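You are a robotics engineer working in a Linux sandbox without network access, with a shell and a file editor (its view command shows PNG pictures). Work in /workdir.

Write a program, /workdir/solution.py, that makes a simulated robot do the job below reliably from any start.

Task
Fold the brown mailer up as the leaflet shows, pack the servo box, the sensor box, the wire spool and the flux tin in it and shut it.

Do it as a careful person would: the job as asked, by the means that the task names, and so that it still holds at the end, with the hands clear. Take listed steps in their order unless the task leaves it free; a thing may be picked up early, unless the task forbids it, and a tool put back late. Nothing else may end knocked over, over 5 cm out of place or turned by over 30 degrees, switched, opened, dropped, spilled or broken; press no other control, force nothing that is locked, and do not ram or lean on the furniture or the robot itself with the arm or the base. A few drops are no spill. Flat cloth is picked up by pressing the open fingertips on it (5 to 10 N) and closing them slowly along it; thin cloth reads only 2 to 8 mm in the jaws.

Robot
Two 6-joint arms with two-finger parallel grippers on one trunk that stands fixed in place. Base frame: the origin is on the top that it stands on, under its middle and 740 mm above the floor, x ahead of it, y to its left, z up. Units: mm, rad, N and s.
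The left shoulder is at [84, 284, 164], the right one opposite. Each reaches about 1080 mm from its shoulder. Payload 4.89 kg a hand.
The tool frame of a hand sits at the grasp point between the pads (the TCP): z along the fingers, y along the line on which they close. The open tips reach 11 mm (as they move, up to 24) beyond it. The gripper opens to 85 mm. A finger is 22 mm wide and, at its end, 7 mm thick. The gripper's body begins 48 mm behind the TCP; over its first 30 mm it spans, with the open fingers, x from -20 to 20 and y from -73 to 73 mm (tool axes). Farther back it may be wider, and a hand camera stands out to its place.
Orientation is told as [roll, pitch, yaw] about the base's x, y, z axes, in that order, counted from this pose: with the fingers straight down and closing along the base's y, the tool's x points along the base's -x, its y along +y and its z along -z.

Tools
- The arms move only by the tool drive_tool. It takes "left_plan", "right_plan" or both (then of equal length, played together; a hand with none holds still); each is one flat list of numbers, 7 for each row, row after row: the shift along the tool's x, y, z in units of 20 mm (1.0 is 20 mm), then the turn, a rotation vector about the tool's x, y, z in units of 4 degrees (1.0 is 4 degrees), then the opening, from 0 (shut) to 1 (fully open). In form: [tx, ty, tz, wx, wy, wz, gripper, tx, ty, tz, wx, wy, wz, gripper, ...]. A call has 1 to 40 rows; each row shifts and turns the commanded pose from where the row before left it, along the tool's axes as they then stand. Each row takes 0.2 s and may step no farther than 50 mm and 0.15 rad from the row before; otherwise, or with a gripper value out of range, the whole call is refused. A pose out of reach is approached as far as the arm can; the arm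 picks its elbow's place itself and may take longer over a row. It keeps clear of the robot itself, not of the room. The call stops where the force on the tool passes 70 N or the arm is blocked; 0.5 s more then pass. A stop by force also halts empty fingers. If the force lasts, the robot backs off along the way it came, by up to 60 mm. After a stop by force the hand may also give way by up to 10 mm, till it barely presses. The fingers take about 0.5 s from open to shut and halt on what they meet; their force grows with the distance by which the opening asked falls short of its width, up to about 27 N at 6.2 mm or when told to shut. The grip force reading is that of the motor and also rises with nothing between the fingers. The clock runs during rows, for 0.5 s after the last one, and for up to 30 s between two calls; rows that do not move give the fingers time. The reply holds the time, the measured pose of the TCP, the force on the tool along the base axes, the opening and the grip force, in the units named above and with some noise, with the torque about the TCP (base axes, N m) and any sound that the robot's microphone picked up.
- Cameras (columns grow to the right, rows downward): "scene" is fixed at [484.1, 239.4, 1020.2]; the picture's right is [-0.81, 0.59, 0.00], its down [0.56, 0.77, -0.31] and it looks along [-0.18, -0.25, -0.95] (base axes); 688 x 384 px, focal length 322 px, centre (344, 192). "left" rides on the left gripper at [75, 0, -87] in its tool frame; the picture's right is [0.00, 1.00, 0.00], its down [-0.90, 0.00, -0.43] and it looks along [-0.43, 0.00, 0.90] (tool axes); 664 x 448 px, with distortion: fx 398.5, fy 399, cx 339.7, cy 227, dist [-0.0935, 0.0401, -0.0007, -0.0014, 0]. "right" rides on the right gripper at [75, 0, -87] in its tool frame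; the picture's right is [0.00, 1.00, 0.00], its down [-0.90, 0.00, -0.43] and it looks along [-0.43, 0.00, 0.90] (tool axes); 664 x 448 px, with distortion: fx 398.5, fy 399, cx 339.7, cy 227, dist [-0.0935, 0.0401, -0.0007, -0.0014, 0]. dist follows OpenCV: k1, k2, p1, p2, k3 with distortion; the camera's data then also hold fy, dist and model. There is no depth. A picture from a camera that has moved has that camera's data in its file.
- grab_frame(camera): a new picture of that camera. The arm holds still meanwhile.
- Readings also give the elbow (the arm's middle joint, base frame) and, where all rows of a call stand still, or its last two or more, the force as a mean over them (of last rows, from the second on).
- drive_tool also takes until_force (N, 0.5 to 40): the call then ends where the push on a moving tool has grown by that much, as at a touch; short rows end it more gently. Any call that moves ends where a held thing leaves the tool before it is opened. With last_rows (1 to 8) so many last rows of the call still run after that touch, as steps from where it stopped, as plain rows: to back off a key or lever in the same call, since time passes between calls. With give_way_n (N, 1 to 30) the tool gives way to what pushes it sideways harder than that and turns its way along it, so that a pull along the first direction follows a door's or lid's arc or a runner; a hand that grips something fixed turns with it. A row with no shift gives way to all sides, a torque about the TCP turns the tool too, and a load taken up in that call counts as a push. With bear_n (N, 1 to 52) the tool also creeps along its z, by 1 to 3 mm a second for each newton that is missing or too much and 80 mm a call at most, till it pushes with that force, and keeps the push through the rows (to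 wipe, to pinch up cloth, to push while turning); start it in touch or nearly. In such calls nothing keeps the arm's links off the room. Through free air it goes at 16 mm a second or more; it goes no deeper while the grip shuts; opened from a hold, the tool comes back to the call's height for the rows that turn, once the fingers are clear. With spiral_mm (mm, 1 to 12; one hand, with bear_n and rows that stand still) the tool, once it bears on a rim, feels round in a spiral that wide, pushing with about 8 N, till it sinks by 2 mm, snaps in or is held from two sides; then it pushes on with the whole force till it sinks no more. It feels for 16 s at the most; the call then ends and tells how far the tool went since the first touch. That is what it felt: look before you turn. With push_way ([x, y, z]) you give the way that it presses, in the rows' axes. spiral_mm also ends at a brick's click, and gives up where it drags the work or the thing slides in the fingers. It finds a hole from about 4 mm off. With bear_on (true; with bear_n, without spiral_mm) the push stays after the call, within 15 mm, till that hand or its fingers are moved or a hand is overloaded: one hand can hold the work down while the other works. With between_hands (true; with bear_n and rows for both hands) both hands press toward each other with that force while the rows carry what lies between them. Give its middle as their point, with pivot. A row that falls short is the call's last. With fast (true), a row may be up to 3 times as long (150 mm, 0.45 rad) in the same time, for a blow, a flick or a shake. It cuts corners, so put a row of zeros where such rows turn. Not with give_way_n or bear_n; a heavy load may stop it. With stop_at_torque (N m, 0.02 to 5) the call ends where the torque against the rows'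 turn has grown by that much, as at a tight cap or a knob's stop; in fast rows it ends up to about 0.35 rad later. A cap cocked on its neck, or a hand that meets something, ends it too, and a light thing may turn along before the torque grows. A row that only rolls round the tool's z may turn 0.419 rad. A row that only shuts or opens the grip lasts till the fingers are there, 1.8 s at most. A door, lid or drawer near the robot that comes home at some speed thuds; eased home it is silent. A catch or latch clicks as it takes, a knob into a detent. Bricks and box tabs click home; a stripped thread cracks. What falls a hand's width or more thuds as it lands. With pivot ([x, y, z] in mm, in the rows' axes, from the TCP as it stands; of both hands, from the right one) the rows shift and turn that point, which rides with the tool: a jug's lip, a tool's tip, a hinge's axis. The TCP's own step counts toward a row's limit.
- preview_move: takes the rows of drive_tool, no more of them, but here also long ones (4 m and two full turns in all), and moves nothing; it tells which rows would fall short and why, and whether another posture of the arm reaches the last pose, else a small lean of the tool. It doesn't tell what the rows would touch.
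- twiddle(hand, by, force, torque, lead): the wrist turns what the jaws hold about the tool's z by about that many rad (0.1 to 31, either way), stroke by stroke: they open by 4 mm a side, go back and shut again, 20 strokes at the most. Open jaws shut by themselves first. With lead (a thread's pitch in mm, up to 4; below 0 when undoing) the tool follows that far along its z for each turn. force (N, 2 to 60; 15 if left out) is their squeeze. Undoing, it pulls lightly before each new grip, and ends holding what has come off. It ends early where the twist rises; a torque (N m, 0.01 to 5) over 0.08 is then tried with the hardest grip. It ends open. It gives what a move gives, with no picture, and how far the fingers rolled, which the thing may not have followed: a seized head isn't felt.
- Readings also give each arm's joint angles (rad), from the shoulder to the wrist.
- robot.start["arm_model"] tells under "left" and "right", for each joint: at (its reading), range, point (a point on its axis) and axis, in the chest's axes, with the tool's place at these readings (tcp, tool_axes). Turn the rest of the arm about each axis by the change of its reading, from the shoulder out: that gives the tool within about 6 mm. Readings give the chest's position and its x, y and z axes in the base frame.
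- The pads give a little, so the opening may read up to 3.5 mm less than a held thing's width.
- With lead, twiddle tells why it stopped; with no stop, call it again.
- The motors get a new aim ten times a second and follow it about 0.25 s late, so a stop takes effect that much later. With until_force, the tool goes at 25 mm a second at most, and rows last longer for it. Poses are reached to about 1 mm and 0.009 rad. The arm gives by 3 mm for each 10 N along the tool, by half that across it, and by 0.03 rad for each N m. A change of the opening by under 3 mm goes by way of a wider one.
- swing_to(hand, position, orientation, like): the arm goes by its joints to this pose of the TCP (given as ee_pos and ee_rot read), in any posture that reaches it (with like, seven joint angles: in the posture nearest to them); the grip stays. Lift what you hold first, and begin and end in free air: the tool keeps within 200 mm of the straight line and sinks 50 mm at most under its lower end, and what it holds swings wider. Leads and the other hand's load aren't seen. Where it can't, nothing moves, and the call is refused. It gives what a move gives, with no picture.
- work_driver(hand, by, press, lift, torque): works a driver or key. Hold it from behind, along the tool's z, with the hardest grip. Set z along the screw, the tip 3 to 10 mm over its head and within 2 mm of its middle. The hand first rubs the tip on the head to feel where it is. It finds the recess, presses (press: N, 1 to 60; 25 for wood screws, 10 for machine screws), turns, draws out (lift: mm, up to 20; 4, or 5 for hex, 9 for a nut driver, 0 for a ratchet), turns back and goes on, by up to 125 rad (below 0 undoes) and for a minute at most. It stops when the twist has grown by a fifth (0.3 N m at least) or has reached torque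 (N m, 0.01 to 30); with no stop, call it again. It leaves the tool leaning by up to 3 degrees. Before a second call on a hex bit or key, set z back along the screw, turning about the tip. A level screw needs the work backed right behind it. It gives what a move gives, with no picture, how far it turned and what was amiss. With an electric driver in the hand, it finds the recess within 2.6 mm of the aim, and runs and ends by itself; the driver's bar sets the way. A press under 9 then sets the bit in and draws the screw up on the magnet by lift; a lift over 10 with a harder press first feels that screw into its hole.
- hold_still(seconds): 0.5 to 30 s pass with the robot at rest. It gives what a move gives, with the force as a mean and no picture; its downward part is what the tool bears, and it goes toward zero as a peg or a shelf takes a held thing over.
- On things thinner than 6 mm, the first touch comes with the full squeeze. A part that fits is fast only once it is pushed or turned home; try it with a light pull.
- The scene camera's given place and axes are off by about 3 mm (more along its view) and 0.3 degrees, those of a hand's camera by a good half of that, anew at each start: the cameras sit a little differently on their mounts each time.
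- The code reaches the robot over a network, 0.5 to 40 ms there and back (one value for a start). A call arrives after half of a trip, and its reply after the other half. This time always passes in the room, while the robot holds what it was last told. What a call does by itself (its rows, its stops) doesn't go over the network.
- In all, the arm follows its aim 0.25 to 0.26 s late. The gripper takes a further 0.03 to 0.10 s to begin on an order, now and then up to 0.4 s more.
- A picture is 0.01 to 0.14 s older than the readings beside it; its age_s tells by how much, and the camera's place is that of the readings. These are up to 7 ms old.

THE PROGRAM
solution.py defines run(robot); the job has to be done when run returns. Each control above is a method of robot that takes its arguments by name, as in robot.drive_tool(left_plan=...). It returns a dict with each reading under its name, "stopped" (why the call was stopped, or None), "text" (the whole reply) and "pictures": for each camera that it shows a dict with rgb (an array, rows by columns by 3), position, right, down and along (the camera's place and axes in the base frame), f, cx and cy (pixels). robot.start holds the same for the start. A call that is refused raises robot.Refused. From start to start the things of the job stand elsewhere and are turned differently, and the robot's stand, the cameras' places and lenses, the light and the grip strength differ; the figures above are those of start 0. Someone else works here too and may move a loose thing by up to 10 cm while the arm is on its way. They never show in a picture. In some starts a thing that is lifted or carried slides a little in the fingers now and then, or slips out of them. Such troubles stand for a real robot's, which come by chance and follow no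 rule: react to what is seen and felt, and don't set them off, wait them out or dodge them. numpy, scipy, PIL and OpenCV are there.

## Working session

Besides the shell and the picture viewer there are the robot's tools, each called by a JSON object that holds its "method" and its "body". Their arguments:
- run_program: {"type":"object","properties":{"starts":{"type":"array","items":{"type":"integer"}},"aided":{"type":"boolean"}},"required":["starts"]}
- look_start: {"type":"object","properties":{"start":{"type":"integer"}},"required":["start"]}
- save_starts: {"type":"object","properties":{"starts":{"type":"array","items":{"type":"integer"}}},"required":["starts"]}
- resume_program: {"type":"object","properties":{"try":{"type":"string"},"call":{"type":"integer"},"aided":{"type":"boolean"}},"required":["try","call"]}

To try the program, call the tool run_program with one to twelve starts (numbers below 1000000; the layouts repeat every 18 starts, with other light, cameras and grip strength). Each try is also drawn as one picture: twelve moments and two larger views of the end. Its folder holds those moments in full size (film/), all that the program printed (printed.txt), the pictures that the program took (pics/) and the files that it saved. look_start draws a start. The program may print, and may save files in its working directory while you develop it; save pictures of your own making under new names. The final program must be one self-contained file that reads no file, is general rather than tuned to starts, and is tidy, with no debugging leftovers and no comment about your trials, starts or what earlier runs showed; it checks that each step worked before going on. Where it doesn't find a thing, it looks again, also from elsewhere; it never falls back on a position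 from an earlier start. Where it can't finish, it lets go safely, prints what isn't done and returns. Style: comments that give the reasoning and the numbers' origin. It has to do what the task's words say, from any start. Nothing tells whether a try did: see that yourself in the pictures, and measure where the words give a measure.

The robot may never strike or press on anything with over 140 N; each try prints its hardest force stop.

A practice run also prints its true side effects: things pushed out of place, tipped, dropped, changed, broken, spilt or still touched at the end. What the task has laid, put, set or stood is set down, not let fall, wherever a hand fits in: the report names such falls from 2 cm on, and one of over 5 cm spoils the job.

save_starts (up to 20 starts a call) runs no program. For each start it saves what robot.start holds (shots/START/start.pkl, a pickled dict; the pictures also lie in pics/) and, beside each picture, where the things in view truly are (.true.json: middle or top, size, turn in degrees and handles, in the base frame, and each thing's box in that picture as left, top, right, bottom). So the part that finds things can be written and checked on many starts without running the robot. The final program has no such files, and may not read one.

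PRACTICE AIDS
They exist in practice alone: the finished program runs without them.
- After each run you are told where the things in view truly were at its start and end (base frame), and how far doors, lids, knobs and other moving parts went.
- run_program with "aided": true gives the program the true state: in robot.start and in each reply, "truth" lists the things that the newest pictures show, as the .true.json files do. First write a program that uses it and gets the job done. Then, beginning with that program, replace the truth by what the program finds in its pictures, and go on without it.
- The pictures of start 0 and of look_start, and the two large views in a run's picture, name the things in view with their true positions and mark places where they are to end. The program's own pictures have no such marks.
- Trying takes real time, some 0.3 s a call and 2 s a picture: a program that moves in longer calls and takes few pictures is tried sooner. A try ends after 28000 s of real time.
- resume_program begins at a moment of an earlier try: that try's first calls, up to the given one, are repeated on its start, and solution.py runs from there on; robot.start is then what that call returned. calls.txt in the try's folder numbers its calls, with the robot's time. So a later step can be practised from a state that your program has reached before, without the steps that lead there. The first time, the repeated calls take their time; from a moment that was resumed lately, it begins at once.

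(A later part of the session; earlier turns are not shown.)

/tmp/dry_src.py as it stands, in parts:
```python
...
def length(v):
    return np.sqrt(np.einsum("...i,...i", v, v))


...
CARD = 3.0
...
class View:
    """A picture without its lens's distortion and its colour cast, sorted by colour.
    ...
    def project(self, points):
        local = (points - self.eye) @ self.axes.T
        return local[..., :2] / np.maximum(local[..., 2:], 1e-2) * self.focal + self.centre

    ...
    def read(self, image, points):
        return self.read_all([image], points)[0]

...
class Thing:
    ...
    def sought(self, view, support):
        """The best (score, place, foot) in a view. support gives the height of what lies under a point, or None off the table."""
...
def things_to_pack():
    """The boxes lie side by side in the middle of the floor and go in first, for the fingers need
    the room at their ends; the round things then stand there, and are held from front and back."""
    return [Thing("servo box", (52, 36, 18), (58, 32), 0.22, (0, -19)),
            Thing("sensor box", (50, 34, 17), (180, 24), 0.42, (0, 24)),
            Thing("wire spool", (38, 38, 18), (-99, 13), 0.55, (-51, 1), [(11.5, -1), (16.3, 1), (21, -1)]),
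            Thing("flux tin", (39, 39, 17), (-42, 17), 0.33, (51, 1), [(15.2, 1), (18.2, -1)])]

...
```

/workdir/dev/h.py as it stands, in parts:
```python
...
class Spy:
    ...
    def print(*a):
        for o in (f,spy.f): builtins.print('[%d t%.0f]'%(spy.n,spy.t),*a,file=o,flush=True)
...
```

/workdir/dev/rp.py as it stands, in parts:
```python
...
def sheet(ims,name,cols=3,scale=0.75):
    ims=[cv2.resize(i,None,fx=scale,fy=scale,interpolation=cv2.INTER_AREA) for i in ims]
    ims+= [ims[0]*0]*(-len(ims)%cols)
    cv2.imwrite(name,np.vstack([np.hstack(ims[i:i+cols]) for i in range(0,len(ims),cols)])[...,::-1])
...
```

{"method": "run_program", "body": {"starts": [108,109,111,119,122,124]}}

```text
start 108: the program ran to its end; ended at 1172 s after 567 calls; force stops 0; side effects: none; picture: runs/059_start108/film.png
truly, at the start (base frame, mm): brown mailer middle [306.0, -88.0, 2.0], turned 73.0 degrees; servo box middle [228.0, 219.0, 17.0], turned 17.0 degrees; brown mailer inside top [302.0, -87.0, 3.0], turned 73.0 degrees; sensor box middle [289.0, 351.0, 17.0], turned 7.0 degrees; wire spool middle [315.0, 239.0, 17.0], turned 13.0 degrees; flux tin middle [201.0, 331.0, 17.0], turned 33.0 degrees; packing board middle [257.0, 288.0, 4.0], turned 13.0 degrees; brown mailer right front ear middle [420.0, -3.0, 2.0], turned to -0.0 degrees (shut 90.0, open 0.0); brown mailer front wall middle [387.0, -113.0, 2.0], turned to 0.0 degrees (shut 90.0, open 0.0); brown mailer right outer wall middle [342.0, 29.0, 2.0], turned to -0.0 degrees (shut 90.0, open 0.0); brown mailer right wall top middle [351.0, 60.0, 2.0], turned to 0.0 degrees (shut 90.0, open 0.0); brown mailer right inner wall middle [361.0, 91.0, 2.0], turned to 0.0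 degrees (shut 90.0, open 0.0); brown mailer left front ear middle [352.0, -222.0, 2.0], turned to -0.0 degrees (shut 90.0, open 0.0); brown mailer right back ear middle [259.0, 47.0, 2.0], turned to 0.0 degrees (shut 90.0, open 0.0)
truly, at the end (base frame, mm): brown mailer middle [234.0, -66.0, 2.0], turned 42.0 degrees; brown mailer left wall top middle [167.0, -127.0, 59.0], turned to 93.2 degrees (shut 90.0, open 0.0); brown mailer lid middle [234.0, -66.0, 57.0], turned to 91.1 degrees (shut 90.0, open 0.0); brown mailer left lid wing middle [175.0, -120.0, 36.0], turned to 94.6 degrees (shut 90.0, open 0.0); brown mailer left inner wall middle [170.0, -124.0, 31.0], turned to 86.1 degrees (shut 90.0, open 0.0); brown mailer left outer wall middle [165.0, -129.0, 31.0], turned to 89.5 degrees (shut 90.0, open 0.0); brown mailer left front ear middle [189.0, -150.0, 30.0], turned to 89.5 degrees (shut 90.0, open 0.0); brown mailer back wall middle [197.0, -25.0, 31.0], turned to 91.3 degrees (shut 90.0, open 0.0); brown mailer tuck flap middle [270.0, -106.0, 29.0], turned to 88.5 degrees (shut 90.0, open 0.0); brown mailer front wall middle [272.0, -108.0, 30.0], turned to 89.0 degrees (shut 90.0, open 0.0); brown mailer right wall top middle [301.0, -6.0, 59.0], turned to 92.1 degrees (shut 90.0, open 0.0); brown mailer right lid wing middle [294.0, -12.0, 36.0], turned to 93.5 degrees (shut 90.0, open 0.0); brown mailer right inner wall middle [298.0, -8.0, 31.0], turned to 87.2 degrees (shut 90.0, open 0.0); brown mailer right outer wall middle [304.0, -3.0, 31.0], turned to 89.5 degrees (shut 90.0, open 0.0); mailer leaflet middle [-183.0, -99.0, 133.0], turned 84.0 degrees
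truly, parts that move: brown mailer right front ear turns from 90 (shut) to 0 (open) degrees: -0 at the start, -15.8 to 148.2 on the way, 89.5 at the end; brown mailer front wall turns from 90 (shut) to 0 (open) degrees: 0 at the start, 0 to 148.1 on the way, 89 at the end; brown mailer right outer wall turns from 90 (shut) to 0 (open) degrees: -0 at the start, -0 to 90.4 on the way, 89.5 at the end; brown mailer right wall top turns from 90 (shut) to 0 (open) degrees: 0 at the start, 0 to 99.1 on the way, 92.1 at the end; brown mailer right inner wall turns from 90 (shut) to 0 (open) degrees: 0 at the start, 0 to 108.2 on the way, 87.2 at the end; brown mailer left front ear turns from 90 (shut) to 0 (open) degrees: -0 at the start, -33 to 151.4 on the way, 89.5 at the end; brown mailer right back ear turns from 90 (shut) to 0 (open) degrees: 0 at the start, -14.4 to 149.6 on the way, 89.5 at the end; brown mailer right lid wing turns from 90 (shut) to 0 (open) degrees: 0 at the start, 0 to 157.6 on the way, 93.5 at the end
start the front wall
fold the front wall
start the tuck flap
raise the back wall
fold the back wall
fold the right back ear
fold the left back ear
fold the left front ear
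fold the right front ear
raise the right side
roll the right side in
raise the left side
roll the left side in
pack the servo box
pack the sensor box
pack the wire spool
(the left arm was stopped: stopped in row 8 (left hand): the held thing left the tool; the commanded pose is now the measured one)
pack the flux tin
fold the left wing
fold the right wing
bend the tuck flap
tuck the lid in
see that the lid stays down
The mailer is folded, packed and shut.

start 109: the program ran to its end; ended at 1379 s after 680 calls; force stops 1, the hardest at 70 N; side effects: none; picture: runs/059_start109/film.png
truly, at the start (base frame, mm): brown mailer middle [32.0, -217.0, 2.0], turned -38.0 degrees; servo box middle [443.0, -481.0, 17.0], turned 131.0 degrees; brown mailer inside top [34.0, -214.0, 3.0], turned -38.0 degrees; sensor box middle [297.0, -478.0, 17.0], turned 121.0 degrees; wire spool middle [389.0, -409.0, 17.0], turned 127.0 degrees; flux tin middle [351.0, -550.0, 17.0], turned 147.0 degrees; mailer leaflet middle [367.0, 54.0, 133.0], turned -42.0 degrees
truly, at the end (base frame, mm): brown mailer middle [333.0, -157.0, 2.0], turned -42.0 degrees; brown mailer left wall top middle [267.0, -96.0, 59.0], turned to 92.8 degrees (shut 90.0, open 0.0); mailer leaflet middle [367.0, 54.0, 133.0], turned -42.0 degrees; brown mailer lid middle [335.0, -155.0, 57.0], turned to 93.4 degrees (shut 90.0, open 0.0); brown mailer left lid wing middle [276.0, -101.0, 36.0], turned to 94.4 degrees (shut 90.0, open 0.0); brown mailer left back ear middle [288.0, -72.0, 30.0], turned to 89.5 degrees (shut 90.0, open 0.0); brown mailer left outer wall middle [264.0, -94.0, 31.0], turned to 89.5 degrees (shut 90.0, open 0.0); brown mailer left inner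 wall middle [270.0, -99.0, 31.0], turned to 86.5 degrees (shut 90.0, open 0.0); brown mailer back wall middle [372.0, -114.0, 31.0], turned to 88.9 degrees (shut 90.0, open 0.0); brown mailer tuck flap middle [298.0, -196.0, 29.0], turned to 85.9 degrees (shut 90.0, open 0.0); brown mailer front wall middle [296.0, -198.0, 30.0], turned to 90.3 degrees (shut 90.0, open 0.0); brown mailer right wall top middle [400.0, -217.0, 59.0], turned to 91.8 degrees (shut 90.0, open 0.0); brown mailer right lid wing middle [395.0, -209.0, 36.0], turned to 94.0 degrees (shut 90.0, open 0.0); brown mailer right inner wall middle [397.0, -215.0, 31.0], turned to 87.5 degrees (shut 90.0, open 0.0); brown mailer right outer wall middle [403.0, -220.0, 31.0], turned to 89.5 degrees (shut 90.0, open 0.0)
truly, parts that move: brown mailer back wall turns from 90 (shut) to 0 (open) degrees: -0 at the start, -0.1 to 138.4 on the way, 88.9 at the end; brown mailer lid turns from 90 (shut) to 0 (open) degrees: -0 at the start, -41.2 to 93.5 on the way, 93.4 at the end; brown mailer right back ear turns from 90 (shut) to 0 (open) degrees: 0 at the start, -7.4 to 148.3 on the way, 89.5 at the end; brown mailer right lid wing turns from 90 (shut) to 0 (open) degrees: 0 at the start, 0 to 158 on the way, 94 at the end; brown mailer right outer wall turns from 90 (shut) to 0 (open) degrees: -0 at the start, -0 to 90.4 on the way, 89.5 at the end; brown mailer right wall top turns from 90 (shut) to 0 (open) degrees: 0 at the start, 0 to 99 on the way, 91.8 at the end; brown mailer right inner wall turns from 90 (shut) to 0 (open) degrees: 0 at the start, 0 to 108.8 on the way, 87.5 at the end; brown mailer tuck flap turns from 90 (shut) to 0 (open) degrees: -0 at the start, -0 to 112.8 on the way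, 85.9 at the end
start the front wall
fold the front wall
start the tuck flap
(the left arm was stopped: stopped in row 5 (left hand): the force on the tool passed its limit at 70 N (the readings are from after the stop); the commanded pose is now the measured one)
start the tuck flap
raise the back wall
(the mailer does not look as it did)
(the mailer does not look as it did)
raise the back wall
fold the back wall
fold the right back ear
fold the right front ear
fold the left back ear
fold the left front ear
raise the left side
roll the left side in
raise the right side
roll the right side in
pack the servo box
pack the sensor box
pack the wire spool
pack the flux tin
(the flux tin is not in the fingers)
fold the right wing
fold the left wing
bend the tuck flap
tuck the lid in
see that the lid stays down
The mailer is folded, packed and shut.

start 111: the program ran to its end; ended at 1213 s after 605 calls; force stops 0; side effects: none; picture: runs/059_start111/film.png
truly, at the start (base frame, mm): brown mailer middle [302.0, -85.0, 2.0], turned 120.0 degrees; servo box middle [269.0, 204.0, 17.0], turned 36.0 degrees; brown mailer inside top [298.0, -87.0, 3.0], turned 120.0 degrees; sensor box middle [284.0, 349.0, 17.0], turned 26.0 degrees; wire spool middle [345.0, 252.0, 17.0], turned 32.0 degrees; flux tin middle [208.0, 301.0, 17.0], turned 52.0 degrees; packing board middle [275.0, 279.0, 4.0], turned 32.0 degrees; brown mailer left front ear middle [432.0, -142.0, 2.0], turned to -0.0 degrees (shut 90.0, open 0.0); brown mailer front wall middle [375.0, -42.0, 2.0], turned to 0.0 degrees (shut 90.0, open 0.0); brown mailer left outer wall middle [363.0, -191.0, 2.0], turned to -0.0 degrees (shut 90.0, open 0.0); brown mailer left wall top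 middle [379.0, -219.0, 2.0], turned to 0.0 degrees (shut 90.0, open 0.0); brown mailer left inner wall middle [395.0, -246.0, 2.0], turned to 0.0 degrees (shut 90.0, open 0.0); brown mailer right front ear middle [317.0, 57.0, 2.0], turned to -0.0 degrees (shut 90.0, open 0.0); brown mailer right inner wall middle [208.0, 77.0, 2.0], turned to 0.0 degrees (shut 90.0, open 0.0); brown mailer right wall top middle [224.0, 49.0, 2.0], turned to 0.0 degrees (shut 90.0, open 0.0); brown mailer right outer wall middle [240.0, 21.0, 2.0], turned to -0.0 degrees (shut 90.0, open 0.0)
truly, at the end (base frame, mm): brown mailer right wall top middle [330.0, -130.0, 60.0], turned to 89.4 degrees (shut 90.0, open 0.0); brown mailer right lid wing middle [323.0, -121.0, 36.0], turned to 96.4 degrees (shut 90.0, open 0.0); brown mailer right outer wall middle [332.0, -132.0, 31.0], turned to 89.5 degrees (shut 90.0, open 0.0); brown mailer right back ear middle [349.0, -105.0, 30.0], turned to 89.5 degrees (shut 90.0, open 0.0); brown mailer right inner wall middle [327.0, -127.0, 31.0], turned to 89.9 degrees (shut 90.0, open 0.0); brown mailer lid middle [260.0, -72.0, 57.0], turned to 93.2 degrees (shut 90.0, open 0.0); brown mailer left wall top middle [188.0, -18.0, 60.0], turned to 88.9 degrees (shut 90.0, open 0.0); brown mailer back wall middle [294.0, -29.0, 31.0], turned to 89.1 degrees (shut 90.0, open 0.0); brown mailer tuck flap middle [226.0, -115.0, 29.0], turned to 86.1 degrees (shut 90.0, open 0.0); brown mailer front wall middle [224.0, -118.0, 30.0], turned to 90.1 degrees (shut 90.0, open 0.0); brown mailer left lid wing middle [197.0, -22.0, 36.0], turned to 93.7 degrees (shut 90.0, open 0.0); brown mailer left inner wall middle [191.0, -20.0, 31.0], turned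 to 90.4 degrees (shut 90.0, open 0.0); brown mailer left outer wall middle [186.0, -16.0, 31.0], turned to 89.5 degrees (shut 90.0, open 0.0)
truly, parts that move: brown mailer left front ear turns from 90 (shut) to 0 (open) degrees: -0 at the start, -26.2 to 149.8 on the way, 89.5 at the end; brown mailer front wall turns from 90 (shut) to 0 (open) degrees: 0 at the start, 0 to 145.7 on the way, 90.1 at the end; brown mailer left outer wall turns from 90 (shut) to 0 (open) degrees: -0 at the start, -0 to 90.3 on the way, 89.5 at the end; brown mailer left wall top turns from 90 (shut) to 0 (open) degrees: 0 at the start, 0 to 98.7 on the way, 88.9 at the end; brown mailer left inner wall turns from 90 (shut) to 0 (open) degrees: 0 at the start, 0 to 109.8 on the way, 90.4 at the end; brown mailer right front ear turns from 90 (shut) to 0 (open) degrees: -0 at the start, -26.2 to 149.6 on the way, 89.5 at the end; brown mailer right inner wall turns from 90 (shut) to 0 (open) degrees: 0 at the start, 0 to 109.5 on the way, 89.9 at the end; brown mailer right wall top turns from 90 (shut) to 0 (open) degrees: 0 at the start, 0 to 98.6 on the way, 89.4 at the end
start the front wall
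fold the front wall
start the tuck flap
raise the back wall
fold the back wall
fold the left back ear
fold the left front ear
fold the right back ear
fold the right front ear
raise the right side
roll the right side in
raise the left side
roll the left side in
pack the servo box
pack the sensor box
pack the wire spool
pack the flux tin
fold the right wing
fold the left wing
bend the tuck flap
tuck the lid in
see that the lid stays down
The mailer is folded, packed and shut.

start 119: the program ran to its end; ended at 1430 s after 696 calls; force stops 1, the hardest at 70 N; side effects: none; picture: runs/059_start119/film.png
truly, at the start (base frame, mm): brown mailer middle [126.0, 80.0, 2.0], turned -87.0 degrees; servo box middle [312.0, -266.0, 17.0], turned 170.0 degrees; brown mailer inside top [130.0, 81.0, 3.0], turned -87.0 degrees; sensor box middle [197.0, -355.0, 17.0], turned 160.0 degrees; wire spool middle [225.0, -244.0, 17.0], turned 166.0 degrees; flux tin middle [284.0, -377.0, 17.0], turned -174.0 degrees; mailer leaflet middle [528.0, 144.0, 133.0], turned -100.0 degrees; brown mailer right lid wing middle [301.0, -14.0, 2.0], turned to 0.0 degrees (shut 90.0, open 0.0); brown mailer tuck flap middle [375.0, 93.0, 2.0], turned to -0.0 degrees (shut 90.0, open 0.0); brown mailer lid middle [295.0, 89.0, 2.0], turned to -0.0 degrees (shut 90.0, open 0.0); packing board middle [254.0, -313.0, 4.0], turned 166.0 degrees; brown mailer right back ear middle [216.0, -30.0, 2.0], turned to 0.0 degrees (shut 90.0, open 0.0); brown mailer back wall middle [211.0, 85.0, 2.0], turned to -0.0 degrees (shut 90.0, open 0.0); brown mailer left lid wing middle [291.0, 192.0, 2.0], turned to 0.0 degrees (shut 90.0, open 0.0); brown mailer right inner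 wall middle [135.0, -106.0, 2.0], turned to 0.0 degrees (shut 90.0, open 0.0); brown mailer right wall top middle [134.0, -74.0, 2.0], turned to 0.0 degrees (shut 90.0, open 0.0)
truly, at the end (base frame, mm): brown mailer middle [306.0, 190.0, 2.0], turned -96.0 degrees; brown mailer lid middle [311.0, 189.0, 57.0], turned to 95.7 degrees (shut 90.0, open 0.0); brown mailer left wall top middle [316.0, 279.0, 59.0], turned to 93.5 degrees (shut 90.0, open 0.0); brown mailer right wall top middle [296.0, 100.0, 59.0], turned to 92.1 degrees (shut 90.0, open 0.0); brown mailer left lid wing middle [320.0, 270.0, 36.0], turned to 92.8 degrees (shut 90.0, open 0.0); brown mailer left inner wall middle [316.0, 276.0, 31.0], turned to 85.8 degrees (shut 90.0, open 0.0); brown mailer tuck flap middle [255.0, 195.0, 29.0], turned to 83.3 degrees (shut 90.0, open 0.0); brown mailer front wall middle [250.0, 196.0, 30.0], turned to 89.4 degrees (shut 90.0, open 0.0); brown mailer left outer wall middle [317.0, 283.0, 31.0], turned to 89.5 degrees (shut 90.0, open 0.0); brown mailer back wall middle [364.0, 183.0, 31.0], turned to 86.6 degrees (shut 90.0, open 0.0); brown mailer left back ear middle [349.0, 276.0, 31.0], turned to 89.5 degrees (shut 90.0, open 0.0); brown mailer right lid wing middle [302.0, 109.0, 36.0], turned to 94.0 degrees (shut 90.0, open 0.0); brown mailer right inner wall middle [297.0, 104.0, 31.0], turned to 87.1 degrees (shut 90.0, open 0.0); mailer leaflet middle [528.0, 144.0, 133.0], turned -100.0 degrees; brown mailer right outer wall middle [296.0, 97.0, 31.0], turned to 89.5 degrees (shut 90.0, open 0.0); brown mailer right front ear middle [264.0, 104.0, 29.0], turned to 89.5 degrees (shut 90.0, open 0.0)
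truly, parts that move: brown mailer right lid wing turns from 90 (shut) to 0 (open) degrees: 0 at the start, 0 to 157.8 on the way, 94 at the end; brown mailer tuck flap turns from 90 (shut) to 0 (open) degrees: -0 at the start, -0 to 112.4 on the way, 83.3 at the end; brown mailer lid turns from 90 (shut) to 0 (open) degrees: -0 at the start, -54.2 to 95.8 on the way, 95.7 at the end; brown mailer right back ear turns from 90 (shut) to 0 (open) degrees: 0 at the start, -14.2 to 148.4 on the way, 89.5 at the end; brown mailer back wall turns from 90 (shut) to 0 (open) degrees: -0 at the start, -0.1 to 141.6 on the way, 86.6 at the end; brown mailer left lid wing turns from 90 (shut) to 0 (open) degrees: 0 at the start, 0 to 155.7 on the way, 92.8 at the end; brown mailer right inner wall turns from 90 (shut) to 0 (open) degrees: 0 at the start, 0 to 110.3 on the way, 87.1 at the end; brown mailer right wall top turns from 90 (shut) to 0 (open) degrees: 0 at the start, -0.1 to 96.5 on the way, 92.1 at the end
start the tuck flap
raise the back wall
fold the back wall
start the front wall
(the left arm was stopped: stopped in row 3 (right hand): the force on the tool passed its limit at 70 N (the readings are from after the stop); the commanded pose is now the measured one)
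start the front wall
fold the front wall
(the left hand met more than 8 N)
fold the front wall
fold the back wall
fold the right front ear
fold the right back ear
fold the left back ear
fold the left front ear
raise the right side
roll the right side in
raise the left side
roll the left side in
pack the servo box
pack the sensor box
pack the wire spool
pack the flux tin
(the flux tin does not show where it was)
fold the right wing
fold the left wing
bend the tuck flap
tuck the lid in
see that the lid stays down
The mailer is folded, packed and shut.

start 122: the program ran to its end; ended at 1389 s after 677 calls; force stops 0; side effects: none; picture: runs/059_start122/film.png
truly, at the start (base frame, mm): brown mailer middle [56.0, -205.0, 2.0], turned -65.0 degrees; servo box middle [420.0, -596.0, 17.0], turned 77.0 degrees; brown mailer inside top [60.0, -203.0, 3.0], turned -65.0 degrees; sensor box middle [336.0, -476.0, 17.0], turned 67.0 degrees; wire spool middle [446.0, -510.0, 17.0], turned 73.0 degrees; flux tin middle [310.0, -562.0, 17.0], turned 93.0 degrees; mailer leaflet middle [361.0, 45.0, 133.0], turned -56.0 degrees; brown mailer tuck flap middle [282.0, -99.0, 2.0], turned to -0.0 degrees (shut 90.0, open 0.0); brown mailer lid middle [210.0, -133.0, 2.0], turned to -0.0 degrees (shut 90.0, open 0.0); brown mailer left lid wing middle [167.0, -39.0, 2.0], turned to 0.0 degrees (shut 90.0, open 0.0); brown mailer right lid wing middle [254.0, -226.0, 2.0], turned to 0.0 degrees (shut 90.0, open 0.0); brown mailer back wall middle [134.0, -169.0, 2.0], turned to -0.0 degrees (shut 90.0, open 0.0); brown mailer left back ear middle [84.0, -65.0, 2.0], turned to 0.0 degrees (shut 90.0, open 0.0); brown mailer right back ear middle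 [181.0, -273.0, 2.0], turned to 0.0 degrees (shut 90.0, open 0.0); packing board middle [376.0, -535.0, 4.0], turned 73.0 degrees
truly, at the end (base frame, mm): brown mailer middle [510.0, -298.0, 2.0], turned 172.0 degrees; mailer leaflet middle [361.0, 45.0, 133.0], turned -56.0 degrees; brown mailer right wall top middle [420.0, -285.0, 59.0], turned to 92.8 degrees (shut 90.0, open 0.0); brown mailer right outer wall middle [417.0, -284.0, 31.0], turned to 89.5 degrees (shut 90.0, open 0.0); brown mailer right lid wing middle [429.0, -292.0, 36.0], turned to 93.0 degrees (shut 90.0, open 0.0); brown mailer lid middle [509.0, -304.0, 57.0], turned to 96.9 degrees (shut 90.0, open 0.0); brown mailer right inner wall middle [424.0, -285.0, 31.0], turned to 86.5 degrees (shut 90.0, open 0.0); brown mailer right back ear middle [416.0, -318.0, 31.0], turned to 89.5 degrees (shut 90.0, open 0.0); brown mailer front wall middle [518.0, -242.0, 30.0], turned to 90.0 degrees (shut 90.0, open 0.0); brown mailer tuck flap middle [517.0, -248.0, 29.0], turned to 82.0 degrees (shut 90.0, open 0.0); brown mailer back wall middle [501.0, -356.0, 31.0], turned to 85.5 degrees (shut 90.0, open 0.0); brown mailer left wall top middle [599.0, -311.0, 59.0], turned to 92.4 degrees (shut 90.0, open 0.0); brown mailer left lid wing middle [588.0, -316.0, 36.0], turned to 94.7 degrees (shut 90.0, open 0.0); brown mailer left inner wall middle [595.0, -311.0, 31.0], turned to 86.9 degrees (shut 90.0, open 0.0); brown mailer left back ear middle [594.0, -345.0, 31.0], turned to 89.5 degrees (shut 90.0, open 0.0); brown mailer left outer wall middle [602.0, -312.0, 31.0], turned to 89.5 degrees (shut 90.0, open 0.0)
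truly, parts that move: brown mailer tuck flap turns from 90 (shut) to 0 (open) degrees: -0 at the start, -0 to 110 on the way, 82 at the end; brown mailer lid turns from 90 (shut) to 0 (open) degrees: -0 at the start, -46.7 to 97 on the way, 96.9 at the end; brown mailer left lid wing turns from 90 (shut) to 0 (open) degrees: 0 at the start, 0 to 159.7 on the way, 94.7 at the end; brown mailer right lid wing turns from 90 (shut) to 0 (open) degrees: 0 at the start, 0 to 156.6 on the way, 93 at the end; brown mailer back wall turns from 90 (shut) to 0 (open) degrees: -0 at the start, -0.1 to 139.8 on the way, 85.5 at the end; brown mailer left back ear turns from 90 (shut) to 0 (open) degrees: 0 at the start, -10.4 to 150 on the way, 89.5 at the end; brown mailer right back ear turns from 90 (shut) to 0 (open) degrees: 0 at the start, -10.4 to 145.4 on the way, 89.5 at the end; brown mailer right inner wall turns from 90 (shut) to 0 (open) degrees: 0 at the start, -3.5 to 107.8 on the way, 86.5 at the end
start the front wall
fold the front wall
start the tuck flap
raise the back wall
fold the back wall
(the right arm fell short)
fold the right back ear
fold the right front ear
fold the left back ear
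fold the left front ear
raise the right side
raise the right side
roll the right side in
raise the left side
roll the left side in
pack the servo box
(the right arm was stopped: stopped in row 3 (right hand): the held thing left the tool; the commanded pose is now the measured one)
pack the sensor box
pack the wire spool
pack the flux tin
fold the right wing
fold the left wing
bend the tuck flap
tuck the lid in
see that the lid stays down
The mailer is folded, packed and shut.

start 124: the program ran to its end; ended at 1252 s after 612 calls; force stops 0; side effects: none; picture: runs/059_start124/film.png
truly, at the start (base frame, mm): brown mailer middle [149.0, -39.0, 2.0], turned -96.0 degrees; servo box middle [196.0, -413.0, 17.0], turned -25.0 degrees; sensor box middle [330.0, -356.0, 17.0], turned -35.0 degrees; wire spool middle [275.0, -456.0, 17.0], turned -29.0 degrees; flux tin middle [252.0, -312.0, 17.0], turned -9.0 degrees; mailer leaflet middle [527.0, 122.0, 133.0], turned -86.0 degrees; brown mailer tuck flap middle [397.0, -67.0, 2.0], turned to -0.0 degrees (shut 90.0, open 0.0); packing board middle [264.0, -382.0, 4.0], turned -29.0 degrees; brown mailer lid middle [317.0, -58.0, 2.0], turned to -0.0 degrees (shut 90.0, open 0.0); brown mailer left lid wing middle [330.0, 44.0, 2.0], turned to 0.0 degrees (shut 90.0, open 0.0); brown mailer right lid wing middle [307.0, -161.0, 2.0], turned to 0.0 degrees (shut 90.0, open 0.0); brown mailer back wall middle [234.0, -49.0, 2.0], turned to -0.0 degrees (shut 90.0, open 0.0); brown mailer left back ear middle [245.0, 65.0, 2.0], turned to 0.0 degrees (shut 90.0, open 0.0); brown mailer right back ear middle [220.0, -163.0, 2.0], turned to 0.0 degrees (shut 90.0, open 0.0); brown mailer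 right inner wall middle [128.0, -225.0, 2.0], turned to 0.0 degrees (shut 90.0, open 0.0); brown mailer left outer wall middle [163.0, 82.0, 2.0], turned to -0.0 degrees (shut 90.0, open 0.0)
truly, at the end (base frame, mm): brown mailer middle [277.0, 57.0, 2.0], turned -72.0 degrees; brown mailer lid middle [282.0, 59.0, 57.0], turned to 95.8 degrees (shut 90.0, open 0.0); brown mailer right wall top middle [304.0, -29.0, 59.0], turned to 92.3 degrees (shut 90.0, open 0.0); mailer leaflet middle [527.0, 122.0, 133.0], turned -86.0 degrees; brown mailer front wall middle [223.0, 40.0, 30.0], turned to 89.5 degrees (shut 90.0, open 0.0); brown mailer tuck flap middle [228.0, 42.0, 29.0], turned to 83.2 degrees (shut 90.0, open 0.0); brown mailer left wall top middle [250.0, 143.0, 59.0], turned to 93.6 degrees (shut 90.0, open 0.0); brown mailer right lid wing middle [306.0, -18.0, 36.0], turned to 94.8 degrees (shut 90.0, open 0.0); brown mailer right front ear middle [274.0, -38.0, 29.0], turned to 89.5 degrees (shut 90.0, open 0.0); brown mailer back wall middle [332.0, 75.0, 31.0], turned to 86.6 degrees (shut 90.0, open 0.0); brown mailer right inner wall middle [303.0, -25.0, 31.0], turned to 87.0 degrees (shut 90.0, open 0.0); brown mailer right outer wall middle [305.0, -32.0, 31.0], turned to 89.5 degrees (shut 90.0, open 0.0); brown mailer right back ear middle [336.0, -19.0, 31.0], turned to 89.5 degrees (shut 90.0, open 0.0); brown mailer left lid wing middle [257.0, 136.0, 36.0], turned to 91.9 degrees (shut 90.0, open 0.0); brown mailer left inner wall middle [251.0, 140.0, 31.0], turned to 85.7 degrees (shut 90.0, open 0.0); brown mailer left outer wall middle [249.0, 147.0, 31.0], turned to 89.5 degrees (shut 90.0, open 0.0)
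truly, parts that move: brown mailer tuck flap turns from 90 (shut) to 0 (open) degrees: -0 at the start, -0 to 108.5 on the way, 83.2 at the end; brown mailer lid turns from 90 (shut) to 0 (open) degrees: -0 at the start, -49.1 to 95.8 on the way, 95.8 at the end; brown mailer left lid wing turns from 90 (shut) to 0 (open) degrees: 0 at the start, 0 to 154.6 on the way, 91.9 at the end; brown mailer right lid wing turns from 90 (shut) to 0 (open) degrees: 0 at the start, 0 to 159.4 on the way, 94.8 at the end; brown mailer back wall turns from 90 (shut) to 0 (open) degrees: -0 at the start, -0.1 to 140.8 on the way, 86.6 at the end; brown mailer left back ear turns from 90 (shut) to 0 (open) degrees: 0 at the start, -12.4 to 149.8 on the way, 89.5 at the end; brown mailer right back ear turns from 90 (shut) to 0 (open) degrees: 0 at the start, -12.4 to 151.2 on the way, 89.5 at the end; brown mailer right inner wall turns from 90 (shut) to 0 (open) degrees: 0 at the start, 0 to 108.2 on the way, 87 at the end
start the tuck flap
raise the back wall
fold the back wall
start the front wall
fold the front wall
fold the left back ear
fold the right back ear
fold the right front ear
fold the left front ear
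raise the right side
roll the right side in
raise the left side
roll the left side in
pack the servo box
pack the sensor box
pack the wire spool
pack the flux tin
fold the right wing
fold the left wing
bend the tuck flap
tuck the lid in
see that the lid stays down
The mailer is folded, packed and shut.
```

```bash
cd /workdir && cp solution.py dev/solution_059.py && cp -r src dev/src_059 && ls runs/059_start109/ && head -c 1500 runs/059_start109/calls.txt; grep -n "70 N" runs/059_start109/calls.txt runs/059_start119/calls.txt | cut -c1-400; ls runs/059_start109/pics | head; ls runs/059_start109/film
```

```text
calls.txt
film
film.png
pics
printed.txt
solution.py
1 2.5 s drive_tool
2 4.7 s drive_tool
3 4.7 s grab_frame
4 8.9 s drive_tool
5 8.9 s grab_frame
6 11.7 s drive_tool
7 11.7 s grab_frame
8 11.8 s grab_frame
9 16.6 s drive_tool
10 20.4 s drive_tool
11 20.4 s grab_frame
12 27.0 s drive_tool
13 27.0 s grab_frame
14 30.2 s drive_tool
15 30.2 s grab_frame
16 32.1 s drive_tool
17 35.1 s drive_tool
18 35.1 s grab_frame
19 39.8 s drive_tool
20 39.8 s grab_frame
21 44.6 s drive_tool
22 44.6 s grab_frame
23 50.0 s drive_tool
24 51.9 s drive_tool
25 51.9 s grab_frame
26 52.0 s preview_move
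27 53.7 s drive_tool
28 55.0 s drive_tool
29 56.3 s drive_tool
30 57.4 s drive_tool
31 65.9 s drive_tool
32 66.7 s drive_tool
33 67.8 s drive_tool
34 68.9 s drive_tool
35 74.3 s drive_tool
36 74.3 s grab_frame
37 76.2 s drive_tool
38 79.1 s drive_tool
39 79.1 s grab_frame
40 79.2 s preview_move
41 80.9 s drive_tool
42 82.2 s drive_tool
43 83.5 s drive_tool
44 85.2 s drive_tool
45 86.5 s drive_tool
46 92.1 s drive_tool
47 92.1 s grab_frame
48 92.1 s preview_move
49 93.9 s drive_tool
50 95.6 s drive_tool
51 97.1 s drive_tool
52 98.4 s drive_tool
53 99.5 s drive_tool
54 100.6 s drive_tool
55 108.2 s drive_tool
56 110.1 s drive_tool
57 112.2 s drive_tool
58 112.2 s grab_frame
59 114.2 s drive_tool
60 114.9 s drive_tool
61 116.2 s drive_tool
62 118.1 s drive_tool
63 118.1 s grab_frame
64 118.2 s preview_move
65 119.9 s drive_tool
66 121.2 s drive_tool
67 122.5 s drive_tool
68 124.4 s drive_tool
69 125.8 s drive_tool
70 130.9 s drive_tool
71 130.9 s grab_fra000_left.json
000_left.png
000_right.json
000_right.png
000_scene.json
000_scene.png
003_right.json
003_right.png
006_right.json
006_right.png
00_0s.png
01_40s.png
02_97s.png
03_150s.png
04_215s.png
05_335s.png
06_449s.png
07_698s.png
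08_821s.png
09_969s.png
10_1199s.png
11_1379s.png
```

View /workdir/runs/059_start109/film.png

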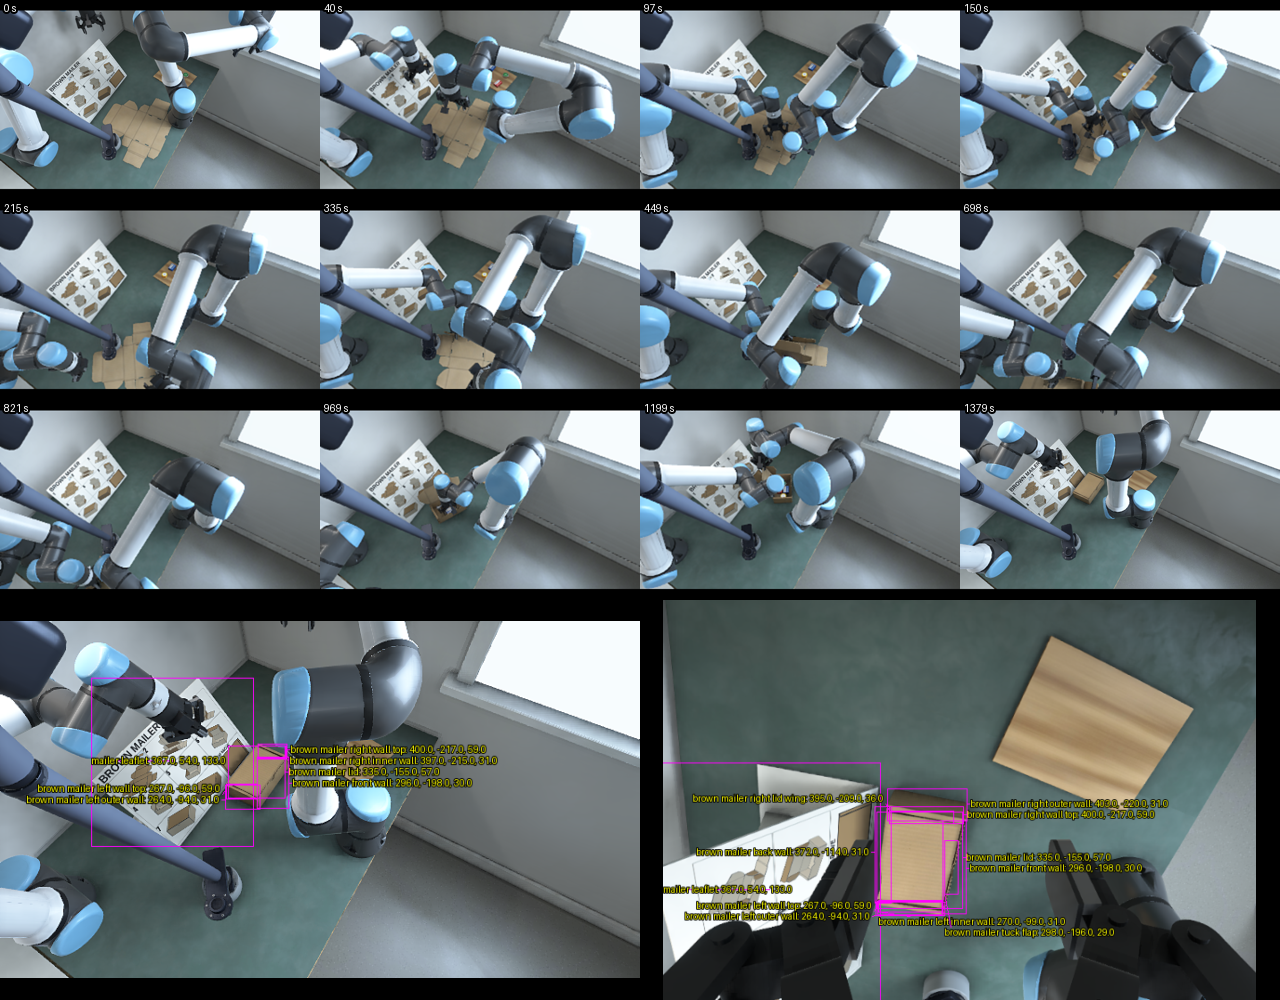

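```bash
cd /workdir && cat > dev/sheet.py <<'E'
# sheet.py RUN : for each start the last picture that shows all four things, and the last picture
import sys,glob,json
exec(open('/workdir/dev/solution_059.py').read())
from PIL import Image,ImageDraw
tiles=[]
for d in sorted(glob.glob('/workdir/runs/%s_start*'%sys.argv[1])):
    fs=[f for f in sorted(glob.glob(d+'/pics/*.png')) if 'scene' not in f]
    def load(f):
        j=json.load(open(f[:-3]+'json')); j['rgb']=np.array(Image.open(f).convert('RGB')); return j,View(j,np.zeros((1,3)),np.ones(1),'left',[])
    best=(-1,None,None)
    for f in fs[::-1][:45]:
        j,v=load(f); r=[t.sought(v,lambda p:CARD) for t in things_to_pack()]; n=sum(min(x[0],.5) for x in r)
        if n>best[0]: best=(n,f,r)
        if n>=2: break
    n,f,r=best; j,v=load(f); c=np.r_[np.mean([x[1][:2] for x in r if x[0]>.3],0),20]
    def crop(f,c,txt):
        j,v=load(f); u=v.project(c) if c is not None else np.array([340,170]); h=int(v.focal[0]*135/length(v.eye-c)) if c is not None else 200
        im=Image.open(f).convert('RGB').crop((u[0]-h,u[1]-h,u[0]+h,u[1]+h)).resize((260,260)); ImageDraw.Draw(im).text((3,3),txt,fill='yellow'); return im
    tiles.append((crop(f,c,d.split('_')[-1]+' '+f.split('/')[-1]),crop(fs[-1],None,fs[-1].split('/')[-1])))
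    print(d,f.split('/')[-1],[round(float(x[0]),2) for x in r])
W=6; S=Image.new('RGB',(260*min(W,len(tiles)),520*((len(tiles)+W-1)//W)))
for i,(a,b) in enumerate(tiles): S.paste(a,(260*(i%W),520*(i//W))); S.paste(b,(260*(i%W),520*(i//W)+260))
S.save('/tmp/sheet.png')
E
python3 dev/sheet.py 059
```

```text
/workdir/runs/059_start108 573_right.png [0.82, 0.88, 0.68, 0.88]
/workdir/runs/059_start109 684_left.png [0.87, 0.89, 0.84, 0.51]
/workdir/runs/059_start111 615_left.png [0.87, 0.55, 0.78, 0.81]
/workdir/runs/059_start119 705_right.png [0.74, 0.85, 0.62, 0.7]
/workdir/runs/059_start122 642_left.png [0.58, 0.92, 0.68, 0.86]
/workdir/runs/059_start124 607_left.png [0.72, 0.72, 0.51, 0.63]
```

View /tmp/sheet.png

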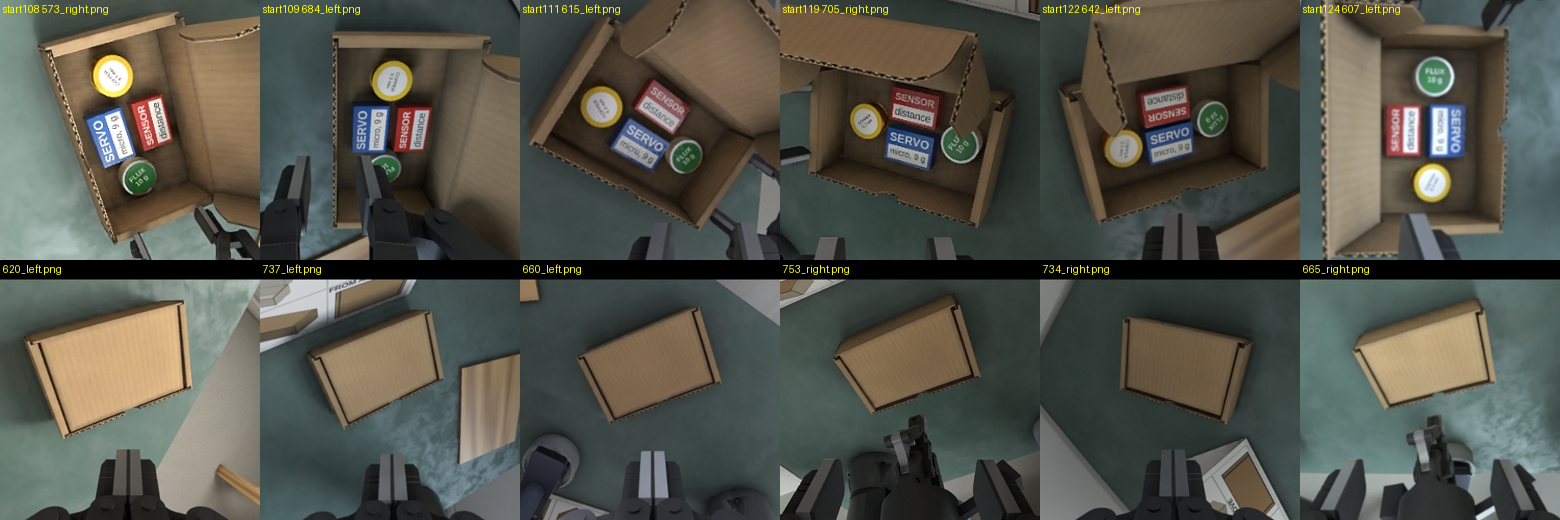

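```bash
cd /workdir && for f in $(grep -l "70 N" runs/05[2-8]*/rows.txt); do echo "=== $f"; grep -n -m1 -B7 -A1 "passed its limit" $f | cut -c1-230; done
```

```text
=== runs/053_start54/rows.txt
174- #160 l t312 [ 39.8 -19.4  28.2] F [ 2.5 -9.7 35.1] w0.4  H [ 0.6 -0.4  0.2] [-0.2  0.7] 1   
175- #161 r t315 [  1.4 266.8 211.6] F [ 0.1  0.  -0.1] w0.1  H [  2.8 -10.7  34.9] [-0.2  0.7] 1   
176-[162 t315]     glance m0.99 s0.00 moved [ 0.4 -0.3  0.2] err [-0.1 -0.3 -0.5]  
177-[163 t315]   prepared right [  1.6 214.7 164.2] [ -0.  -61.6 -78.8] hold (array([ 40. , -20.2,  29. ]), array([ -0. ,  25.9, -96.6])) cpu 15 real 188 mem 246
178-[163 t315] fold the back wall
179- #164 r t318 [  2.1 229.2 163.7] F [ 0.5 -0.6 -1. ] w0.1  H [ 2.8 -8.7 34.6] [0.1 0.3] 1   
180- #165 r t330 [  2.6  76.5 117.7] F [ 0.5  1.4 -0.3] w0.1 back=91 lid=5 H [ 1.7 -7.3 34.6] [0.1 0.3] 1   
181: #166 r t335 [-0.  43.3 49.5] F [-1.   2.1  6.5] w0.1 back=133 lid=-41 be+=0 o+=0 H [-1.3 -5.4  3.5] [-1.8 -3.3] 2  stopped in row 18 (left hand): the force on the tool passed its limit at 70 N (the readings are from after the
182-[166 t335] (the right arm was stopped: stopped in row 18 (left hand): the force on the tool passed its limit at 70 N (the readings are from after the stop); the commanded pose is now the measured one)
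=== runs/053_start88/rows.txt
210- #195 l t407 [ -55.  -124.4   24.1] F [ -0.7 -13.8   5.9] w0.1  H [ 3.2 -1.3 33.2] [1.1 0.3] -1   
211- #196 l t415 [ -56.  -104.1   66.3] F [ -5.3 -14.7   9.7] w0.1 front=46 H [ 1.2  2.7 32. ] [0.6 2.2] -1   
212- #197 l t417 [ -55.3 -134.3  108.6] F [ 1.1 -0.2  0.7] w0.1 front=21 H [ 1.7  2.7 31.2] [0.6 2.2] -1   
213- #198 l t419 [-80.  -76.8 293.1] F [-0.  -0.3  0. ] w0.1  H [ 2.2  2.5 31.5] [0.6 2.2] -1   
214-[199 t419]       judge [199] left match 0.90 stray 0.00 sig [1.2 1.4 0.4] [3.3] 0.0s
215-[199 t419]     look err [-1.   0.7  0. ] front=22(-2) back=74(+7) lid=-25(-6) 
216-[199 t419]   slide right drag [ 173.9   50.9 -103. ] [ 271.9  120.9 -103. ] 10
217: #200 r t423 [ 0.5  8.3 24.3] F [0.8 0.5 4.6] w55.2 o-=0 H [-0.2  0.5 -1.1] [2.1 3.7] -0  stopped in row 8 (right hand): the force on the tool passed its limit at 70 N (the readings are from after the 
218-[200 t423] (the right arm was stopped: stopped in row 8 (right hand): the force on the tool passed its limit at 70 N (the readings are from after the stop); the commanded pose is now the measured one)
=== runs/055_start86/rows.txt
79-[68 t149] start the front wall
80- #69 r t150 [ -31.8 -130.8   31.5] F [-0.4  0.1 -0.1] w0.0  H [-3.2  5.6 31.9] [-0.5 -0.2] -0   
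81- #70 r t152 [ -31.8 -130.4   23.8] F [ 0.9 -0.2  3.4] w0.0  H [-3.4  6.4 31.5] [-0.5 -0.2] -0   
82- #71 r t153 [ -32.  -125.6   24.1] F [ 0.5 -1.7  3.8] w0.0  H [-2.9  6.  31.8] [-0.5 -0.2] -0   
83- #72 r t155 [ -32.  -125.4   24.2] F [ -0.5 -10.7   4.2] w0.0  H [-1.9  6.9 32.9] [-0.5 -0.2] -0   
84- #73 r t156 [ -32.  -125.4   24.2] F [ -0.4 -10.3   4.7] w0.0  H [-2.2  6.2 31.4] [-0.5 -0.2] -0   
85- #74 r t157 [ -32.  -125.2   24.3] F [ -1.6 -15.6   4.5] w0.0  H [-2.4  6.1 32.7] [-0.5 -0.2] -0   
86: #75 r t158 [ -32.6 -124.7   25.7] F [ 0.1 -0.3  0.4] w0.0 front=1 H [ 3.1  3.4 15.1] [-0.8  1.2] -0  stopped in row 3 (left hand): the force on the tool passed its limit at 70 N (the readings are from after the  
87-[75 t158] (the right arm was stopped: stopped in row 3 (left hand): the force on the tool passed its limit at 70 N (the readings are from after the stop); the commanded pose is now the measured one)
=== runs/055_start87/rows.txt
238- #222 r t443 [-55.9 248.1 235.3] F [-0.6 -0.3 -0.1] w0.1  H [ 4.8  0.8 31.6] [-0.9 -0.6] -0   
239- #223 r t445 [-61.5 263.9 209.8] F [-0.2  0.3 -0.1] w0.1  H [ 4.8  1.4 32. ] [-0.9 -0.6] -0   
240-[224 t445]     glance m0.92 s0.00 moved [ 0.3 -0.6 -0. ] err [ 0.5  0.1 -0. ]  
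241-[225 t445]   prepared right [-41.4 212.7 164.9] [ 34.2 -57.9 -74. ] hold (array([  0. , -20.2,  29. ]), array([ -0. ,  25.9, -96.6])) cpu 23 real 330 mem 246
242-[225 t445] fold the back wall
243- #226 r t448 [-42.  226.5 165.1] F [-0.  -0.4  1. ] w0.1  H [ 4.7  0.8 31.5] [-0.5 -0.1] 0   
244- #227 r t460 [-39.3  76.8 113.1] F [-1.1  1.8 -0.1] w0.1 back=91 lid=5 H [ 5.8  1.4 31.8] [-1.   0.8] 0   
245: #228 r t464 [-36.5  55.4  53.5] F [-0.1  1.9  2.9] w0.1 back=104 lid=-8 H [ 0.7 -0.4  4.5] [  0.3 -13.5] 4  stopped in row 14 (left hand): the force on the tool passed its limit at 70 N (the readings are from after the 
246-[228 t464] (the right arm was stopped: stopped in row 14 (left hand): the force on the tool passed its limit at 70 N (the readings are from after the stop); the commanded pose is now the measured one)
=== runs/056_start106/rows.txt
126- #116 l t237 [ -53.7 -126.4   24. ] F [-0.3 -1.   3.9] w0.0  H [ 3.6 -2.4 33.4] [-0.3 -0.4] 1   
127- #117 l t238 [ -54.3 -125.3   24. ] F [ 3.4 -6.6  1.6] w0.0  H [ 2.3 -2.1 33.1] [-0.3 -0.4] 1   
128- #118 l t239 [ -54.7 -124.3   24. ] F [  1.9 -12.    2.5] w0.0  H [ 1.3  1.2 31.9] [-0.5  0.6] -0   
129- #119 l t240 [ -54.7 -124.2   24. ] F [  0.4 -13.7   6.2] w0.0  H [ 1.4  0.7 31.6] [-0.5  0.6] -0   
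130- #120 l t248 [ -55.  -102.    64.5] F [-0.1  0.   0.1] w0.0 front=7 o+=0 H [-0.2  4.7 31. ] [-0.7  1.6] -0   
131- #121 l t250 [ -55.6 -134.3  110.5] F [-0.5 -0.1  0. ] w0.0  H [ 0.3  3.5 31.2] [-0.7  1.6] -0   
132- #122 l t251 [ -56.  -131.4   31.3] F [ 0.2  0.  -0.5] w0.0  H [ 0.3  3.1 31.2] [-0.7  1.6] -0   
133: #123 l t253 [ -54.6 -131.2   24.1] F [-3.9 -3.4 16.9] w0.0  H [-0.9  1.5  4.9] [-0.7  1.6] -0  stopped in row 5 (left hand): the force on the tool passed its limit at 70 N (the readings are from after the  
134-[123 t253] (the left arm was stopped: stopped in row 5 (left hand): the force on the tool passed its limit at 70 N (the readings are from after the stop); the commanded pose is now the measured one)
=== runs/058_start104/rows.txt
86-[76 t176] start the front wall
87- #77 r t178 [  33.1 -132.7   30.7] F [-0.5  0.2 -0.4] w0.0  H [-0.1  1.9 32.1] [ 0.2 -0.1] 0   
88- #78 r t180 [  31.7 -132.5   23.9] F [ 2.2 -0.5  5.8] w0.0  H [-1.1  1.  33.1] [ 0.2 -0.1] 0   
89- #79 r t181 [  32.3 -126.5   24. ] F [ 0.6 -1.5  4.2] w0.0  H [ 0.3  2.5 32.7] [ 0.2 -0.1] 0   
90- #80 r t183 [  32.2 -125.5   23.9] F [ 1.7 -5.8  5.3] w0.0  H [-1.   2.5 33. ] [ 0.2 -0.1] 0   
91- #81 r t184 [  32.3 -125.4   24. ] F [ -0.6 -10.3   5.1] w0.0  H [-0.7  1.7 32.6] [ 0.2 -0.1] 0   
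92- #82 r t185 [  32.2 -125.2   24. ] F [  1.1 -13.    6.2] w0.0  H [-0.1  3.3 32. ] [ 0.2 -0.1] 0   
93: #83 r t188 [  33.3 -121.6   39.9] F [0.5 0.5 0.1] w0.0  H [1.8 1.6 3.8] [0.4 2.1] 0  stopped in row 11 (left hand): the force on the tool passed its limit at 70 N (the readings are from after the 
94-[83 t188] (the right arm was stopped: stopped in row 11 (left hand): the force on the tool passed its limit at 70 N (the readings are from after the stop); the commanded pose is now the measured one)
=== runs/058_start97/rows.txt
57-[48 t104]       judge [48] right match 0.98 stray 0.00 sig [1.5 1.6 0.5] [2.6] 0.0s
58-[48 t104]     look err [0.5 0.  0.6] front=24(-0) 
59- #49 r t106 [  49.3 -171.    80.9] F [ 0.3 -0.3 -0.5] w0.0  H [ 4.   5.1 32.4] [-0.5 -0. ] -1   
60-[50 t106]     glance m0.96 s0.00 moved [ 0.7 -0.2  0. ] err [ 0.7 -0.6  0.6]  
61-[51 t106]   prepared right [  50.  -126.4   28.9] [ -0.   50.  -86.6] hold (array([-27.,  28.,  23.]), array([   0.,    0., -100.])) cpu 7 real 65 mem 245
62-[51 t106] fold the front wall
63- #52 r t109 [  49.6 -141.9   29.2] F [-0.2  0.6 -0.4] w0.0  H [ 4.2  6.3 33.3] [-0.7  0.7] -1   
64: #53 r t115 [ 52.2 -40.9  50.3] F [ 0.  -2.2  3.8] w0.0 front=136 fe+=-4 o+=0 fe-=-4 H [0.8 1.8 8.8] [0.7 2.5] 1  stopped in row 23 (left hand): the force on the tool passed its limit at 70 N (the readings are from after the 
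65-[53 t115] (the right arm was stopped: stopped in row 23 (left hand): the force on the tool passed its limit at 70 N (the readings are from after the stop); the commanded pose is now the measured one)
```

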